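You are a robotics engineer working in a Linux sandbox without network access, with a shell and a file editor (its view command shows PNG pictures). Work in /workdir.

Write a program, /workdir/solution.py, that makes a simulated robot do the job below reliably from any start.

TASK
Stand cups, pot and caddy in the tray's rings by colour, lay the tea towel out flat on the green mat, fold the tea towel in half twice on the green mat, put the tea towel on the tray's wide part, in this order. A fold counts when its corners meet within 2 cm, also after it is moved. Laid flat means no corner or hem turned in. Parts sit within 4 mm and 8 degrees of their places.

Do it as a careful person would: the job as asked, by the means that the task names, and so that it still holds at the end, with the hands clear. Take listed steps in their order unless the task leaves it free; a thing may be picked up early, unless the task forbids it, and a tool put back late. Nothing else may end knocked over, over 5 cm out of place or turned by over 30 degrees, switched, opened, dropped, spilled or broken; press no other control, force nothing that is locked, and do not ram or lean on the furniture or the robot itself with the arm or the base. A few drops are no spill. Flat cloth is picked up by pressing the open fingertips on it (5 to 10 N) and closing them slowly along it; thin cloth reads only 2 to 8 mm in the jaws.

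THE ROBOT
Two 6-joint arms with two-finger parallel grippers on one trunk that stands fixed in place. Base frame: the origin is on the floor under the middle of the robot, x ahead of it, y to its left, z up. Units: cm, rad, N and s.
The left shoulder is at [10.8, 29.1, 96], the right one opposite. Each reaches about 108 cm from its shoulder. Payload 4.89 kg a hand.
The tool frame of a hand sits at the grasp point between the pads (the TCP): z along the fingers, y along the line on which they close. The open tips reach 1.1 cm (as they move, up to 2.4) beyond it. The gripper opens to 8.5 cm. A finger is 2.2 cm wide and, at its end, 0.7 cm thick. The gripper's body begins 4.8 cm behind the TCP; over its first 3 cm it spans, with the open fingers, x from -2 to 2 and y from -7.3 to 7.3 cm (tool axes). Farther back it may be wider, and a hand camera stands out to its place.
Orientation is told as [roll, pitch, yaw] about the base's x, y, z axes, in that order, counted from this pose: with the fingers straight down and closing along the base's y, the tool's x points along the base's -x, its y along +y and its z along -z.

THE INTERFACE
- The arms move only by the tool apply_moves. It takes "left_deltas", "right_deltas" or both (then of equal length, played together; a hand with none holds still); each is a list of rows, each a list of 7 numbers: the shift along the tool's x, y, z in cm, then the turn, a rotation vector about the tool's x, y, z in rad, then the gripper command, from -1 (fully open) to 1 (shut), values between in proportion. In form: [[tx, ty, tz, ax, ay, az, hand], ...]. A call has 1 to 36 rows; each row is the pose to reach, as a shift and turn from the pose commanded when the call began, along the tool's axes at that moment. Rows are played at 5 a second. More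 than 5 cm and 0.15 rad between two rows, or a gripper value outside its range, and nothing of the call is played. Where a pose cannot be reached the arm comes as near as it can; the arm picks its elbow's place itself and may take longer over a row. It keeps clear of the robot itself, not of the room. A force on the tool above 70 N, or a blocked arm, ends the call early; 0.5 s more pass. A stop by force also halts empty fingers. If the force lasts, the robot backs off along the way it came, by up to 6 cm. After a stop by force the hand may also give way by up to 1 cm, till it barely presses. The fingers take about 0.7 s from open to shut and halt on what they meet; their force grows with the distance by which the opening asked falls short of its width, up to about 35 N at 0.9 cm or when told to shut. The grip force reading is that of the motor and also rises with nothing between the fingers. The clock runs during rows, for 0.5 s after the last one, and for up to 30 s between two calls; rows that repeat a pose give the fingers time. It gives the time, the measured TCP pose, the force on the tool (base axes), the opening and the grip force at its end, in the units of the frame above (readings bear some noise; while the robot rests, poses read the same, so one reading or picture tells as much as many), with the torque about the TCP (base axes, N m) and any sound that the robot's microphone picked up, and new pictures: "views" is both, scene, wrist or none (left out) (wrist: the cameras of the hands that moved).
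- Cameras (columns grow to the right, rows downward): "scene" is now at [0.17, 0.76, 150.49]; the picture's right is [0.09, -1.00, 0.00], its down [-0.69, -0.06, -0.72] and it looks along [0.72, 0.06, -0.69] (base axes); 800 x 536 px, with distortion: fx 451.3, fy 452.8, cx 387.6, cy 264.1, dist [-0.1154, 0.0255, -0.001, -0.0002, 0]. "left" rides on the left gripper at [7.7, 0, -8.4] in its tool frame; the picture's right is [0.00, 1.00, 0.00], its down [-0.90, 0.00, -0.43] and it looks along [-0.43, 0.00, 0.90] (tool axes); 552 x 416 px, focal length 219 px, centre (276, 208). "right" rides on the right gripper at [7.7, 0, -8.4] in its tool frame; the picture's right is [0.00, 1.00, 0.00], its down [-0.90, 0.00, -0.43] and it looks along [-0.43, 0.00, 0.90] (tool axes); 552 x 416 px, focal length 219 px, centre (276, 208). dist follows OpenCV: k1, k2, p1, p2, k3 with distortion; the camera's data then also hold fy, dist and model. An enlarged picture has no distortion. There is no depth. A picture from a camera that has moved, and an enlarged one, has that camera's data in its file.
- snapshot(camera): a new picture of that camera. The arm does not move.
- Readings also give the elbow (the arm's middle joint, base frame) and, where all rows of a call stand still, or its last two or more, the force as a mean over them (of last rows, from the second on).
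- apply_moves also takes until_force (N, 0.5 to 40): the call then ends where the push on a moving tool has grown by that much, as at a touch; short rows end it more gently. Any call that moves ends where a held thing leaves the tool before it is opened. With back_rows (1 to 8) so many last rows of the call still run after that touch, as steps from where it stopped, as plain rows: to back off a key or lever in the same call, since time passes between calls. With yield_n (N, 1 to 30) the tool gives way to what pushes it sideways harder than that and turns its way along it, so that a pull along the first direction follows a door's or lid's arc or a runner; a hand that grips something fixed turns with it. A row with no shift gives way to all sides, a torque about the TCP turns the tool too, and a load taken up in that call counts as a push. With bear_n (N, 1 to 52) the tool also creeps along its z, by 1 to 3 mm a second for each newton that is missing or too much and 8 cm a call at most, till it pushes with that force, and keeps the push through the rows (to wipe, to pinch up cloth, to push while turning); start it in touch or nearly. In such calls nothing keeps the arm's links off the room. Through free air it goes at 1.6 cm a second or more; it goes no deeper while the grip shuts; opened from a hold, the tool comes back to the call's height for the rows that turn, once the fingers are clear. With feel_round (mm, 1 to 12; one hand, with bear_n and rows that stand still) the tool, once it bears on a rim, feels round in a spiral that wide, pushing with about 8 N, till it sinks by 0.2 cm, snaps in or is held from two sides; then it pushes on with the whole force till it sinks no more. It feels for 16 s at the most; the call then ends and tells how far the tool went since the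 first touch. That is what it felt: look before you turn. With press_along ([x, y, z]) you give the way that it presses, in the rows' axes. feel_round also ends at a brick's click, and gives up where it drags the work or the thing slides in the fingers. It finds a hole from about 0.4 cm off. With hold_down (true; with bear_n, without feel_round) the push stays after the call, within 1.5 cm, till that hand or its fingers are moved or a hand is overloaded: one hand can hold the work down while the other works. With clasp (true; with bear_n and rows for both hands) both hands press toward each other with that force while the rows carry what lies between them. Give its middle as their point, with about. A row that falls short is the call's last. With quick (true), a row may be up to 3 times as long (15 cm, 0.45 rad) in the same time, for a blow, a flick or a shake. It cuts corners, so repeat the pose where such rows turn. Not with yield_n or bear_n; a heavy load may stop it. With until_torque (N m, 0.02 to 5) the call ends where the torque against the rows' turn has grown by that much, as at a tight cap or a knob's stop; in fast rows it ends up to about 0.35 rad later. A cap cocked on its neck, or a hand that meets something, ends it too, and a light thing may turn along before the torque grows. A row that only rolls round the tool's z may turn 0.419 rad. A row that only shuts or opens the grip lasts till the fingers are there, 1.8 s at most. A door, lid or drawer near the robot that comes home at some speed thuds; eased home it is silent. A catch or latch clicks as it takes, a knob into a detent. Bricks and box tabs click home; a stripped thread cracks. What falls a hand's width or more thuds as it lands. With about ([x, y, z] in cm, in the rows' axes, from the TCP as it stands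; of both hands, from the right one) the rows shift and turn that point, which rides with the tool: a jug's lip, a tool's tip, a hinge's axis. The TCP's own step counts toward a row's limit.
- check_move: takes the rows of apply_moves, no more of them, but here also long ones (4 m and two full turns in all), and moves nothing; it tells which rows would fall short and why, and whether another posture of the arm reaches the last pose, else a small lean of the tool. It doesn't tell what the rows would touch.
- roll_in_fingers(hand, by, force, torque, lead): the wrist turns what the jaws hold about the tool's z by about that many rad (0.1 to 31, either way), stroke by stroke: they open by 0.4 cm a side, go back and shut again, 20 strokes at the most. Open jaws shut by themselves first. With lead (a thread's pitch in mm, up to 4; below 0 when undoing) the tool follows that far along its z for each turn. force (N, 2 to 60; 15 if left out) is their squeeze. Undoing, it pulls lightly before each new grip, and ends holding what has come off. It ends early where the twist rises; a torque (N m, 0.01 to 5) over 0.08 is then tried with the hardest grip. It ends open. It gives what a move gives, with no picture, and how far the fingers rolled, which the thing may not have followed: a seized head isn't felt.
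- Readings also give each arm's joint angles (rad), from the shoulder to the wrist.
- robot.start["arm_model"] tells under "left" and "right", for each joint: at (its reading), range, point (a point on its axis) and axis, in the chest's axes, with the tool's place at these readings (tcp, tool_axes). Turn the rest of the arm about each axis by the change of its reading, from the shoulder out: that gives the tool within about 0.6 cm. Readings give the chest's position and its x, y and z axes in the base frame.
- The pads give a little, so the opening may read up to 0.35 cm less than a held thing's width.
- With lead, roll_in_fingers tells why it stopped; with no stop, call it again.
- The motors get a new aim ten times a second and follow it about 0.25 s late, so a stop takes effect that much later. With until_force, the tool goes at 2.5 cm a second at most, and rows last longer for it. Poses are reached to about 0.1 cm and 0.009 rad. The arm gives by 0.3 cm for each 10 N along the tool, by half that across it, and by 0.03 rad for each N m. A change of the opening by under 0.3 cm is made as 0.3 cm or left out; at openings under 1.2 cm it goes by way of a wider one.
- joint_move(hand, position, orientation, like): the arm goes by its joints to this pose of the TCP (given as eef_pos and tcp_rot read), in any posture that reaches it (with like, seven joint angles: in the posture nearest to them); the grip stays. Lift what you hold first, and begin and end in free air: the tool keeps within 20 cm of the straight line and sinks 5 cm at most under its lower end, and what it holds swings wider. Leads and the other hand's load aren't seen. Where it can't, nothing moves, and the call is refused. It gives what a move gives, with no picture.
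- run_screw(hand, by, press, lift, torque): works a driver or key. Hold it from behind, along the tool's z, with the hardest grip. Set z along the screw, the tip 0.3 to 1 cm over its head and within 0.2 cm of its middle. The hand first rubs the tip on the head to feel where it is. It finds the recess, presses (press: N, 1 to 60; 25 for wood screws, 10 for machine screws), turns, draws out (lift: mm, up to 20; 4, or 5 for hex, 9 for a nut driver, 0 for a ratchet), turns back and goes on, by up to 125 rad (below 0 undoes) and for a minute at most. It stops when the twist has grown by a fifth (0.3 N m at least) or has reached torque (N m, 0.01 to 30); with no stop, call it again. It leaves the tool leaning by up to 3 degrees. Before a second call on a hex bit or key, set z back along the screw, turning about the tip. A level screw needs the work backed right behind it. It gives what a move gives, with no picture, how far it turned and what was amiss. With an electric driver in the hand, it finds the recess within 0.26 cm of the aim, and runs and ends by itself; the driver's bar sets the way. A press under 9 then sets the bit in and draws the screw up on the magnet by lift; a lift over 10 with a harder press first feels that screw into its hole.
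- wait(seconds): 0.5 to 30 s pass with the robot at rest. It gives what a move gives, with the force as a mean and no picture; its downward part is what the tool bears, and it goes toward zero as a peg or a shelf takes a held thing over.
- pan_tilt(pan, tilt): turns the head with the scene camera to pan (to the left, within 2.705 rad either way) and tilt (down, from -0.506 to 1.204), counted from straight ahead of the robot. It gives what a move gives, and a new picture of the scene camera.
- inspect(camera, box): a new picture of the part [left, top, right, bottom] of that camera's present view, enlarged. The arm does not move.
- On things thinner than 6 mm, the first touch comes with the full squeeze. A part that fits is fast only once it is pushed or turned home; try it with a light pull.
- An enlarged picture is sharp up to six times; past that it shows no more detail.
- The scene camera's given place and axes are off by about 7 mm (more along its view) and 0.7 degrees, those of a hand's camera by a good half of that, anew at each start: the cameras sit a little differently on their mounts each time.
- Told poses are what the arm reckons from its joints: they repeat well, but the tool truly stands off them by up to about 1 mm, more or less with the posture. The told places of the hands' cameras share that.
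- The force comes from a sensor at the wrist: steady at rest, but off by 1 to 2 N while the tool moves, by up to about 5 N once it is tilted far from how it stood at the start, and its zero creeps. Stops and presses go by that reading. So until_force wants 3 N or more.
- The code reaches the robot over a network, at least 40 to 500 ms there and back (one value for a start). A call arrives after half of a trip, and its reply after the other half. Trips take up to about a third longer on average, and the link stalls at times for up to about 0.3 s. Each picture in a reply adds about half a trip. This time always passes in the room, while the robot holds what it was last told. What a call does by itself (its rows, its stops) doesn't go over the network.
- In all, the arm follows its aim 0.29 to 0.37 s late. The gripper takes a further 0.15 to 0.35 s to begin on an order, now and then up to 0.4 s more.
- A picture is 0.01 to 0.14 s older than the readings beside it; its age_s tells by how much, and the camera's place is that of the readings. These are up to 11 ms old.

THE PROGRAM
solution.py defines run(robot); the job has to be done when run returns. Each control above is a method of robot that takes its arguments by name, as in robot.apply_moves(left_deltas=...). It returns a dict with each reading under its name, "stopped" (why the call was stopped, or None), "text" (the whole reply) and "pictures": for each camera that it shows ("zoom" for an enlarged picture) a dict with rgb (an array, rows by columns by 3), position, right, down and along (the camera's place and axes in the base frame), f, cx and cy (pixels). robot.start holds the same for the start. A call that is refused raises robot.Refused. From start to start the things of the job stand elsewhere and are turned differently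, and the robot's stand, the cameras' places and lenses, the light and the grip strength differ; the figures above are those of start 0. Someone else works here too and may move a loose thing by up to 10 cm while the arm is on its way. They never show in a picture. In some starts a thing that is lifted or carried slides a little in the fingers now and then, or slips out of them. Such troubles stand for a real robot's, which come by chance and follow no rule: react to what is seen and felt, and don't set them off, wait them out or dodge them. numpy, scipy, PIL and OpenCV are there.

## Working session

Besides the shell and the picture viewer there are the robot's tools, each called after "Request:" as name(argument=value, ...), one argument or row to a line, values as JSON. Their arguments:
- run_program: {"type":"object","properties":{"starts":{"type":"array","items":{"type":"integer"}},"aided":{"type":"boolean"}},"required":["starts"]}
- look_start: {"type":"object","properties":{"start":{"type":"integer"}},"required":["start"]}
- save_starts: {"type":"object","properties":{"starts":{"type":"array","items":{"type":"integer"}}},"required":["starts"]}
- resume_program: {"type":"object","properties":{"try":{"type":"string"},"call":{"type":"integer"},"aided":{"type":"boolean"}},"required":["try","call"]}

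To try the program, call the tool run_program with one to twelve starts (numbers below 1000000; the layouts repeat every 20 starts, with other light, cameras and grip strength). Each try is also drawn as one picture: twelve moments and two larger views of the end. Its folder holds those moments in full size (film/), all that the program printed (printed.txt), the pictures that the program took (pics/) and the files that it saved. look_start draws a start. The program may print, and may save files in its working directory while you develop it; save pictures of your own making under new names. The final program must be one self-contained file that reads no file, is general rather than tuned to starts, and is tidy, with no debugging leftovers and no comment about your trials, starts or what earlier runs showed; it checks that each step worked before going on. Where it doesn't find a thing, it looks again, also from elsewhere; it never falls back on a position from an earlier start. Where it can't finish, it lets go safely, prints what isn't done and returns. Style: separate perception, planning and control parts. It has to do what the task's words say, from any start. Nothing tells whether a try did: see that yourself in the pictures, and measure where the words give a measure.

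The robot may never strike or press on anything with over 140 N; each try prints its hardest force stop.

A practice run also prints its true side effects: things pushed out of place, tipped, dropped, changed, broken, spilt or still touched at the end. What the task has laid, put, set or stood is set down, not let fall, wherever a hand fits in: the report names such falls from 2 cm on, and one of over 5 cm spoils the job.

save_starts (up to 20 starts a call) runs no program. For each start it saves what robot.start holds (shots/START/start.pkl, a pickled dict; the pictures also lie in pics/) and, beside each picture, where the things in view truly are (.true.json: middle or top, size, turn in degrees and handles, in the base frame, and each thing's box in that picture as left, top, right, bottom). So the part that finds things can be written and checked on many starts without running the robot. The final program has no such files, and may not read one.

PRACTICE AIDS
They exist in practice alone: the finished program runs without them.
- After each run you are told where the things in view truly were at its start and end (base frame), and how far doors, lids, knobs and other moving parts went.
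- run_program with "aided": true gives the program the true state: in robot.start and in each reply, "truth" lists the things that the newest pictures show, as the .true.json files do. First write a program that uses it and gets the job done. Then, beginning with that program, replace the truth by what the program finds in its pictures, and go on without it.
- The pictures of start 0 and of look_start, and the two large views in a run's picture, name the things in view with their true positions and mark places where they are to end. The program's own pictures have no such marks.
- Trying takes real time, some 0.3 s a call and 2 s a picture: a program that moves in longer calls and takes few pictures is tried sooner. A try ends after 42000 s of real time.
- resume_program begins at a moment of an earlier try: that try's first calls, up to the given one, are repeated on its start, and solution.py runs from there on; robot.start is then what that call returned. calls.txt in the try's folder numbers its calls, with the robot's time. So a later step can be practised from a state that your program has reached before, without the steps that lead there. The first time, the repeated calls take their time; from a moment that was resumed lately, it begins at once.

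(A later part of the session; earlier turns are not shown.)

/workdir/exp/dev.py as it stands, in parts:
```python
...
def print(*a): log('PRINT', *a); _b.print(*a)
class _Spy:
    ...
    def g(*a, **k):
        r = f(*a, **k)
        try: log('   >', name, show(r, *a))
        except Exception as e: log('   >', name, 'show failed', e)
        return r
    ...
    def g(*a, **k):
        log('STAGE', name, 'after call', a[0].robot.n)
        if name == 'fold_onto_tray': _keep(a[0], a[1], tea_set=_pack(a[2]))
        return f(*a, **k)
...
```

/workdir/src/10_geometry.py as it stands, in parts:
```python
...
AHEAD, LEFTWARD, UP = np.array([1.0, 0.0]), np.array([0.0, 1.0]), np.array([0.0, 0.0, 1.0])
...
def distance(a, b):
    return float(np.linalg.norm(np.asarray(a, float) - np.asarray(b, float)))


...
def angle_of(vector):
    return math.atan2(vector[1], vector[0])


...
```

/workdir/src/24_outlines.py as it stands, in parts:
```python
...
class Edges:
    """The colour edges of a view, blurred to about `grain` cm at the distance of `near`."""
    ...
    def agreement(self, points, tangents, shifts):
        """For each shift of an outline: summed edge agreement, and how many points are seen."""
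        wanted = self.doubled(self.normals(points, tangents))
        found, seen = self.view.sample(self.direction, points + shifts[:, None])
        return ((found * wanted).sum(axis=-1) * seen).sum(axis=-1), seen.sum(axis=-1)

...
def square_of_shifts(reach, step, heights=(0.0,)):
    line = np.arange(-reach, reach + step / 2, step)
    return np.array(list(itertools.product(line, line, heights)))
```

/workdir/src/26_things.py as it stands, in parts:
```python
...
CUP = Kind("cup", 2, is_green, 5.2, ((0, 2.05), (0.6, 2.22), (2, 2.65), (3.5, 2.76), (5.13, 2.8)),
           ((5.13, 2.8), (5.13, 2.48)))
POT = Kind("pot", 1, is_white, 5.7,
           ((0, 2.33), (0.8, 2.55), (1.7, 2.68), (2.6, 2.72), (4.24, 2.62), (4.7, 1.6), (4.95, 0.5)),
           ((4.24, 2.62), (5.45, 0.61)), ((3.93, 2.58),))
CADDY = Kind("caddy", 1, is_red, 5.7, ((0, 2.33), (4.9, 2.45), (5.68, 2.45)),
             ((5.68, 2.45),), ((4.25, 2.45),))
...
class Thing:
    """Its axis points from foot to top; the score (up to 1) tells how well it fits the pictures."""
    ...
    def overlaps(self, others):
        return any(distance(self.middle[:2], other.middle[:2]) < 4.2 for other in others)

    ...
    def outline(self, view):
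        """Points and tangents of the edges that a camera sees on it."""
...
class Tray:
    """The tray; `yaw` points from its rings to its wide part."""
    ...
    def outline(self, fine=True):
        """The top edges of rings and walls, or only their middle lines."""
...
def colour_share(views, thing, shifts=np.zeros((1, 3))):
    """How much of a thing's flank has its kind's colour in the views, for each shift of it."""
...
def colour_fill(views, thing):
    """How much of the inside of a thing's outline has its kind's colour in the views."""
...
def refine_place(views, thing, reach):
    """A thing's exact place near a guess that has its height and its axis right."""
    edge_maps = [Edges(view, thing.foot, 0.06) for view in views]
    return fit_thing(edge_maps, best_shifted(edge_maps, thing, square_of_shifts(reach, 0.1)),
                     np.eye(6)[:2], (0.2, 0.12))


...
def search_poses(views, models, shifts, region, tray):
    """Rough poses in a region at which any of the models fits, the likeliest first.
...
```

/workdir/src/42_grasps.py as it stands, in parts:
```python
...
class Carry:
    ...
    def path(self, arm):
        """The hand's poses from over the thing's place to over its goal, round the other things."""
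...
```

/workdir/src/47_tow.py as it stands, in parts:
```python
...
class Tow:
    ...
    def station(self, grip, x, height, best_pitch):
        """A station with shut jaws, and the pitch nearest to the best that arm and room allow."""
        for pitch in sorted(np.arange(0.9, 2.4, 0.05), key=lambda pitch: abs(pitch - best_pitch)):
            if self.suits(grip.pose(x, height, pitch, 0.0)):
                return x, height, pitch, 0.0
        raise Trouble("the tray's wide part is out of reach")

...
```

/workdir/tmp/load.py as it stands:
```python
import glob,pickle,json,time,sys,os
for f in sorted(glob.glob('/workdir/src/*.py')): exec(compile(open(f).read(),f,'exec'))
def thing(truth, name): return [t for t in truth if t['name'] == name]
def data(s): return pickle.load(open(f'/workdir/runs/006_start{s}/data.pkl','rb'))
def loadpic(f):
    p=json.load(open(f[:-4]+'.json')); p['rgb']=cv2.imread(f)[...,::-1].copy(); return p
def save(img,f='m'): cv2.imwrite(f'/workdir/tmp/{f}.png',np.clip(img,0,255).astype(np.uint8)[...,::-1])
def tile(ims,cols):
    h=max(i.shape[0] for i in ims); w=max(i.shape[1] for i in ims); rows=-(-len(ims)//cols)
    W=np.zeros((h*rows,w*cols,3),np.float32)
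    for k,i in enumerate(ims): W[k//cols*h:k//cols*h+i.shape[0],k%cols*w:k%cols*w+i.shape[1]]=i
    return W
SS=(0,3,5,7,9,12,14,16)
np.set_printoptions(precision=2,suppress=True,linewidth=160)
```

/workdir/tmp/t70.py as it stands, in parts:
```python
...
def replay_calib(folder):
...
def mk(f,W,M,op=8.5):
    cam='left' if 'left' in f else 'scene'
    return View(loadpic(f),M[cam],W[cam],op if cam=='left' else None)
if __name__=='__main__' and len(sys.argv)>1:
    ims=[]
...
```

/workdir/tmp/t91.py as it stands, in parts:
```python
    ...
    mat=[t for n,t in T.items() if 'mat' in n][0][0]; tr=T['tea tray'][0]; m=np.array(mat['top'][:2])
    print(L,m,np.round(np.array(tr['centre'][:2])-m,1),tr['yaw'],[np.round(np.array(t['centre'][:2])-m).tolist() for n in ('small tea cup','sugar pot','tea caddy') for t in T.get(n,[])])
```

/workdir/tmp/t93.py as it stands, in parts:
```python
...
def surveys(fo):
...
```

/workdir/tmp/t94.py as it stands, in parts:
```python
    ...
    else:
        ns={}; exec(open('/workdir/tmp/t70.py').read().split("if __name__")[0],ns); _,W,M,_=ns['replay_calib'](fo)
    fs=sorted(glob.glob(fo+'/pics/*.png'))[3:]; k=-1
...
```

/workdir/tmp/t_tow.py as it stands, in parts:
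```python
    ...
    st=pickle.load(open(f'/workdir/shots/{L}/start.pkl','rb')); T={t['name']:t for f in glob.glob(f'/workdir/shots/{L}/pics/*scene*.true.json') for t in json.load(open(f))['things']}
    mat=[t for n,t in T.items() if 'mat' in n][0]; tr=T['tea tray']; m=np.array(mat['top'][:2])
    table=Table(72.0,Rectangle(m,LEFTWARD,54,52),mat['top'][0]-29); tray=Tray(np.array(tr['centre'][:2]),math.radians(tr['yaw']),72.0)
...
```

```bash
cd /workdir; cat > tmp/t99.py <<'EOF'
# first-survey views of saved runs, with truth from shots/<layout>
ns=open('/workdir/tmp/t70.py').read().split("if __name__")[0]; exec(ns)
NM={'small tea cup':CUP,'sugar pot':POT,'tea caddy':CADDY}
def layout(s):
    T=json.load(open(f'/workdir/shots/{s%20}/pics/000_scene.true.json'))['things']; g=lambda n:[t for t in T if t['name']==n][0]
    t=g('tea tray'); w=g("tray's wide part")
    return Tray(np.array(t['centre'][:2]),angle_of(np.array(w['top'][:2])-t['centre'][:2]),72.03),[Thing(NM[t['name']],np.r_[t['centre'][:2],72.03],UP) for t in T if t['name'] in NM]
def cases():
    f='/workdir/tmp/surveys.pkl'
    if os.path.exists(f): return pickle.load(open(f,'rb'))
    out=[]
    for fo in sorted(glob.glob('/workdir/runs/03[8]*')+glob.glob('/workdir/runs/04[13]*')+glob.glob('/workdir/runs/022*')):
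        try:
            table,W,M,rest=replay_calib(fo)
            if len(rest)>2 and 'zoom' in rest[0] and 'left' in rest[1]: out.append((fo,table.z,table.mat.__dict__,W,M,rest[:3]))
        except Exception as e: print(fo,type(e))
    pickle.dump(out,open(f,'wb')); return out
if __name__=='__main__' and len(sys.argv)>1:
  for fo,z,mat,W,M,fs in cases():
    s=int(fo.split('start')[1]); tray,things=layout(s); views=[mk(f,W,M) for f in fs]
    pots=[t for t in things if t.kind is POT]
    if not pots: continue
    pot=pots[0]; row=f"{s:3d} {pot.foot[:2]-mat['centre']}"
    for grain in (0.22,0.12,0.06):
        row+=' |'
        for v in views:
            e=Edges(v,pot.foot,grain); p,t=pot.outline(v); a,n=e.agreement(p,t,square_of_shifts(0.3,0.1)); k=np.argmax(a)
            row+=f" {a[k]/max(n[k],1):.2f}" + (f"({n[k]/len(p):.1f})" if grain==0.22 else '')
    print(row,f"col {colour_share(views,pot)[0]:.2f}")
EOF
python3 tmp/t99.py 1 | tail -50
```

```text
/workdir/runs/022_start21 <class 'IndexError'>
/workdir/runs/022_start22 <class 'IndexError'>
/workdir/runs/022_start23 <class 'IndexError'>
/workdir/runs/022_start24 <class 'IndexError'>
/workdir/runs/022_start25 <class 'IndexError'>
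/workdir/runs/022_start26 <class 'IndexError'>
/workdir/runs/022_start28 <class 'IndexError'>
/workdir/runs/022_start29 <class 'IndexError'>
/workdir/runs/022_start30 <class 'IndexError'>
/workdir/runs/022_start32 <class 'IndexError'>
/workdir/runs/022_start35 <class 'IndexError'>
/workdir/runs/022_start37 <class 'IndexError'>
/workdir/runs/043_start84 <class 'AttributeError'>
 60 [-23.07  33.93] | 0.45(1.0) 0.51(1.0) 0.80(0.7) | 0.53 0.54 0.82 | 0.53 0.54 0.82 col 1.00
 61 [-25.94  35.95] | 0.46(1.0) 0.61(0.8) 0.53(0.4) | 0.55 0.62 0.52 | 0.56 0.62 0.52 col 1.00
 62 [-24.97  37.74] | 0.47(1.0) 0.32(0.8) 0.28(0.7) | 0.55 0.31 0.28 | 0.56 0.31 0.28 col 1.00
 63 [-23.35  39.77] | 0.60(1.0) 0.45(1.0) 0.62(1.0) | 0.71 0.41 0.63 | 0.69 0.41 0.63 col 1.00
 64 [-24.81  33.05] | 0.50(1.0) 0.73(1.0) 0.61(0.3) | 0.60 0.74 0.62 | 0.61 0.74 0.62 col 1.00
 66 [-23.62  34.82] | 0.62(1.0) 0.61(1.0) 0.66(0.7) | 0.74 0.62 0.67 | 0.73 0.62 0.67 col 1.00
 67 [-21.74  29.29] | 0.72(1.0) 0.64(1.0) 0.70(0.5) | 0.79 0.65 0.73 | 0.78 0.65 0.73 col 1.00
 68 [-21.93  30.91] | 0.63(1.0) 0.74(1.0) 0.70(0.6) | 0.71 0.74 0.73 | 0.72 0.74 0.73 col 1.00
 69 [-23.66  20.19] | 0.81(1.0) 0.89(0.7) 0.00(0.0) | 0.84 0.89 0.00 | 0.84 0.89 0.00 col 1.00
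 70 [-25.42  29.18] | 0.69(1.0) 0.67(1.0) 0.00(0.0) | 0.74 0.68 0.00 | 0.72 0.68 0.00 col 1.00
 71 [-24.13  36.63] | 0.58(1.0) 0.65(1.0) 0.32(0.7) | 0.70 0.66 0.31 | 0.68 0.66 0.31 col 1.00
 72 [-22.45  31.1 ] | 0.65(1.0) 0.65(1.0) 0.51(0.6) | 0.73 0.66 0.52 | 0.72 0.66 0.52 col 1.00
 73 [-25.89  37.29] | 0.56(1.0) 0.67(0.8) 0.32(0.5) | 0.68 0.69 0.34 | 0.69 0.69 0.34 col 1.00
 74 [-23.2   28.89] | 0.69(1.0) 0.56(1.0) 0.59(0.2) | 0.75 0.56 0.63 | 0.74 0.56 0.63 col 1.00
 75 [-24.12  29.23] | 0.70(1.0) 0.60(1.0) 0.80(0.2) | 0.79 0.61 0.82 | 0.80 0.61 0.82 col 1.00
 76 [-23.37  36.38] | 0.55(1.0) 0.47(1.0) 0.37(0.7) | 0.66 0.48 0.38 | 0.65 0.48 0.38 col 1.00
 77 [-21.39  30.8 ] | 0.66(1.0) 0.66(1.0) 0.58(0.7) | 0.73 0.67 0.61 | 0.71 0.67 0.61 col 1.00
 78 [-22.72  29.85] | 0.58(1.0) 0.68(1.0) 0.71(0.4) | 0.66 0.68 0.73 | 0.65 0.68 0.73 col 1.00
 79 [-20.91  36.15] | 0.51(1.0) 0.60(1.0) 0.56(1.0) | 0.64 0.62 0.55 | 0.64 0.62 0.55 col 1.00
 80 [-23.12  33.78] | 0.47(1.0) 0.54(1.0) 0.61(0.7) | 0.57 0.55 0.63 | 0.56 0.55 0.63 col 1.00
 81 [-25.99  35.73] | 0.48(1.0) 0.51(0.8) 0.30(0.3) | 0.56 0.51 0.31 | 0.57 0.51 0.31 col 1.00
 82 [-25.02  37.85] | 0.60(1.0) 0.63(0.8) 0.41(0.7) | 0.73 0.63 0.41 | 0.75 0.63 0.41 col 1.00
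 83 [-23.36  39.5 ] | 0.61(1.0) 0.56(1.0) 0.53(1.0) | 0.71 0.58 0.53 | 0.70 0.58 0.53 col 1.00
 85 [-23.58  31.23] | 0.67(1.0) 0.64(1.0) 0.85(0.3) | 0.71 0.65 0.86 | 0.71 0.65 0.86 col 1.00
 86 [-23.46  35.01] | 0.59(1.0) 0.58(1.0) 0.67(0.7) | 0.67 0.60 0.68 | 0.66 0.60 0.68 col 1.00
 87 [-21.66  29.16] | 0.72(1.0) 0.75(1.0) 0.78(0.4) | 0.78 0.75 0.79 | 0.78 0.75 0.79 col 1.00
 88 [-21.84  31.1 ] | 0.69(1.0) 0.73(1.0) 0.78(0.5) | 0.76 0.73 0.80 | 0.75 0.73 0.80 col 1.00
 89 [-23.77  20.2 ] | 0.89(1.0) 0.93(0.6) 0.00(0.0) | 0.92 0.92 0.00 | 0.91 0.92 0.00 col 1.00
 90 [-25.54  29.15] | 0.64(1.0) 0.75(1.0) 0.00(0.0) | 0.70 0.76 0.00 | 0.68 0.76 0.00 col 1.00
 91 [-24.21  36.82] | 0.59(1.0) 0.53(1.0) 0.39(0.7) | 0.70 0.54 0.41 | 0.69 0.54 0.41 col 1.00
 92 [-22.37  31.09] | 0.67(1.0) 0.66(1.0) 0.63(0.5) | 0.74 0.67 0.65 | 0.72 0.67 0.65 col 1.00
 93 [-25.71  37.16] | 0.42(1.0) 0.47(0.7) 0.32(0.4) | 0.50 0.48 0.33 | 0.49 0.48 0.33 col 1.00
 98 [-22.7   30.03] | 0.62(1.0) 0.58(1.0) 0.66(0.4) | 0.71 0.59 0.69 | 0.71 0.59 0.69 col 1.00
```

```bash
cd /workdir; cat > tmp/t100.py <<'EOF'
exec(open('/workdir/tmp/t99.py').read().split("if __name__")[0].replace("ns=open","ns_=open").replace('exec(ns)','exec(ns_)') if 0 else open('/workdir/tmp/t99.py').read().rsplit("if __name__",1)[0])
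_E=Edges; PAR=[50,1.5]
class Edges(_E):
    def __init__(s,view,near,grain):
        _E.__init__(s,view,near,grain); t=s.tensor[...,0]
        noise=PAR[1]*np.percentile(t[t>1e-6],PAR[0])+1e-4
        s.direction=np.float32(s.tensor[...,1:]/(s.tensor[...,:1]+noise))
res={}
for fo,z,mat,W,M,fs in cases()[int(sys.argv[1])::2]:
    s=int(fo.split('start')[1]); tray,things=layout(s); views=[mk(f,W,M) for f in fs]
    pots=[t for t in things if t.kind is POT]
    if not pots: continue
    pot=pots[0]; row=f"{s:3d}"; region=(mat['centre']+(-29,0),mat['centre']+(29,68))
    for par in ((50,1.5),(25,1.5),(10,1.5),(10,0.7)):
        PAR[:]=par
        roughs=search_poses(views,[Thing(POT,np.zeros(3),UP)],square_of_shifts(2.4,0.3),region,tray)
        f=[refine_place(views,r,0.8) for r in roughs]
        good=[t for t in f if distance(t.foot[:2],pot.foot[:2])<0.8]; bad=[t for t in f if not t.overlaps(things)]
        bad2=[t.score*min(colour_fill(views,t)/0.9,1) for t in bad]
        row+=f" | {max([t.score for t in good],default=0):.2f} {max([t.score for t in bad],default=0):.2f} {max(bad2,default=0):.2f}"
    print(row,flush=True)
EOF
(timeout 560 python3 tmp/t100.py 0 > tmp/o0.txt 2>&1 &) ; timeout 560 python3 tmp/t100.py 1 > tmp/o1.txt 2>&1; sleep 5; cat tmp/o0.txt tmp/o1.txt | sort -n | cut -c1-200 | tail -40
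```

```text
 60 | 0.61 0.39 0.31 | 0.71 0.40 0.34 | 0.76 0.41 0.34 | 0.78 0.41 0.35
 61 | 0.54 0.32 0.24 | 0.60 0.34 0.26 | 0.64 0.35 0.27 | 0.66 0.36 0.28
 62 | 0.35 0.35 0.22 | 0.42 0.37 0.25 | 0.45 0.38 0.21 | 0.45 0.38 0.21
 63 | 0.60 0.23 0.18 | 0.66 0.25 0.21 | 0.69 0.27 0.23 | 0.71 0.28 0.25
 64 | 0.57 0.28 0.25 | 0.62 0.32 0.28 | 0.64 0.35 0.30 | 0.64 0.35 0.31
 66 | 0.68 0.30 0.23 | 0.74 0.33 0.26 | 0.77 0.34 0.29 | 0.78 0.34 0.30
 67 | 0.69 0.29 0.25 | 0.75 0.32 0.26 | 0.77 0.33 0.28 | 0.78 0.34 0.28
 68 | 0.69 0.34 0.22 | 0.74 0.37 0.24 | 0.76 0.38 0.24 | 0.77 0.38 0.25
 69 | 0.78 0.31 0.22 | 0.80 0.33 0.26 | 0.81 0.34 0.28 | 0.82 0.35 0.28
 70 | 0.61 0.29 0.25 | 0.66 0.31 0.23 | 0.68 0.33 0.25 | 0.70 0.33 0.25
 71 | 0.58 0.34 0.23 | 0.63 0.37 0.26 | 0.67 0.38 0.28 | 0.68 0.38 0.29
 72 | 0.59 0.30 0.26 | 0.66 0.31 0.27 | 0.69 0.32 0.28 | 0.70 0.32 0.28
 73 | 0.55 0.30 0.28 | 0.64 0.36 0.30 | 0.68 0.37 0.32 | 0.70 0.38 0.32
 74 | 0.61 0.24 0.22 | 0.68 0.26 0.22 | 0.72 0.28 0.23 | 0.73 0.28 0.24
 75 | 0.68 0.30 0.26 | 0.75 0.32 0.27 | 0.78 0.32 0.28 | 0.80 0.31 0.24
 76 | 0.49 0.25 0.21 | 0.56 0.26 0.24 | 0.59 0.29 0.25 | 0.60 0.31 0.26
 77 | 0.67 0.28 0.21 | 0.72 0.30 0.24 | 0.75 0.33 0.27 | 0.76 0.34 0.28
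 78 | 0.57 0.31 0.24 | 0.65 0.33 0.27 | 0.68 0.36 0.29 | 0.69 0.37 0.29
 79 | 0.58 0.29 0.26 | 0.64 0.30 0.27 | 0.66 0.32 0.28 | 0.67 0.33 0.29
 80 | 0.52 0.39 0.32 | 0.62 0.40 0.34 | 0.67 0.41 0.36 | 0.69 0.42 0.36
 81 | 0.51 0.28 0.21 | 0.58 0.30 0.22 | 0.62 0.32 0.23 | 0.63 0.33 0.23
 82 | 0.56 0.31 0.21 | 0.64 0.34 0.21 | 0.67 0.34 0.20 | 0.69 0.35 0.25
 83 | 0.60 0.29 0.20 | 0.67 0.30 0.21 | 0.70 0.30 0.22 | 0.71 0.31 0.27
 85 | 0.69 0.29 0.22 | 0.74 0.31 0.24 | 0.76 0.32 0.22 | 0.78 0.33 0.22
 86 | 0.61 0.31 0.20 | 0.69 0.33 0.23 | 0.73 0.34 0.25 | 0.74 0.34 0.27
 87 | 0.75 0.29 0.21 | 0.79 0.32 0.26 | 0.81 0.33 0.26 | 0.81 0.34 0.27
 88 | 0.74 0.34 0.18 | 0.79 0.37 0.19 | 0.80 0.38 0.21 | 0.81 0.39 0.26
 89 | 0.78 0.32 0.21 | 0.80 0.34 0.23 | 0.80 0.35 0.28 | 0.80 0.35 0.29
 90 | 0.68 0.33 0.24 | 0.73 0.35 0.26 | 0.75 0.37 0.26 | 0.76 0.37 0.28
 91 | 0.54 0.35 0.24 | 0.62 0.37 0.29 | 0.67 0.38 0.31 | 0.70 0.39 0.33
 92 | 0.67 0.27 0.24 | 0.73 0.30 0.26 | 0.76 0.31 0.27 | 0.78 0.31 0.27
 93 | 0.44 0.35 0.27 | 0.53 0.38 0.31 | 0.58 0.40 0.33 | 0.61 0.40 0.34
```

```bash
cd /workdir; wc -l src/*.py; ls runs | tail -15
```

```text
    17 src/00_head.py
   195 src/10_geometry.py
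   144 src/20_camera.py
   131 src/22_mat.py
   132 src/24_outlines.py
   367 src/26_things.py
   197 src/30_towel.py
   122 src/40_reach.py
   195 src/42_grasps.py
   151 src/44_pinches.py
    87 src/45_strokes.py
   110 src/46_tracks.py
    92 src/47_tow.py
   149 src/60_rig.py
   119 src/62_cloth.py
   108 src/70_table.py
   230 src/72_tea_set.py
   122 src/74_towel.py
   112 src/75_flat.py
   164 src/76_folds.py
    34 src/90_run.py
  2978 total
042_start75
042_start77
042_start78
043_start84
043_start85
043_start86
043_start87
043_start88
043_start89
043_start90
043_start91
043_start92
043_start93
043_start94
043_start98
```

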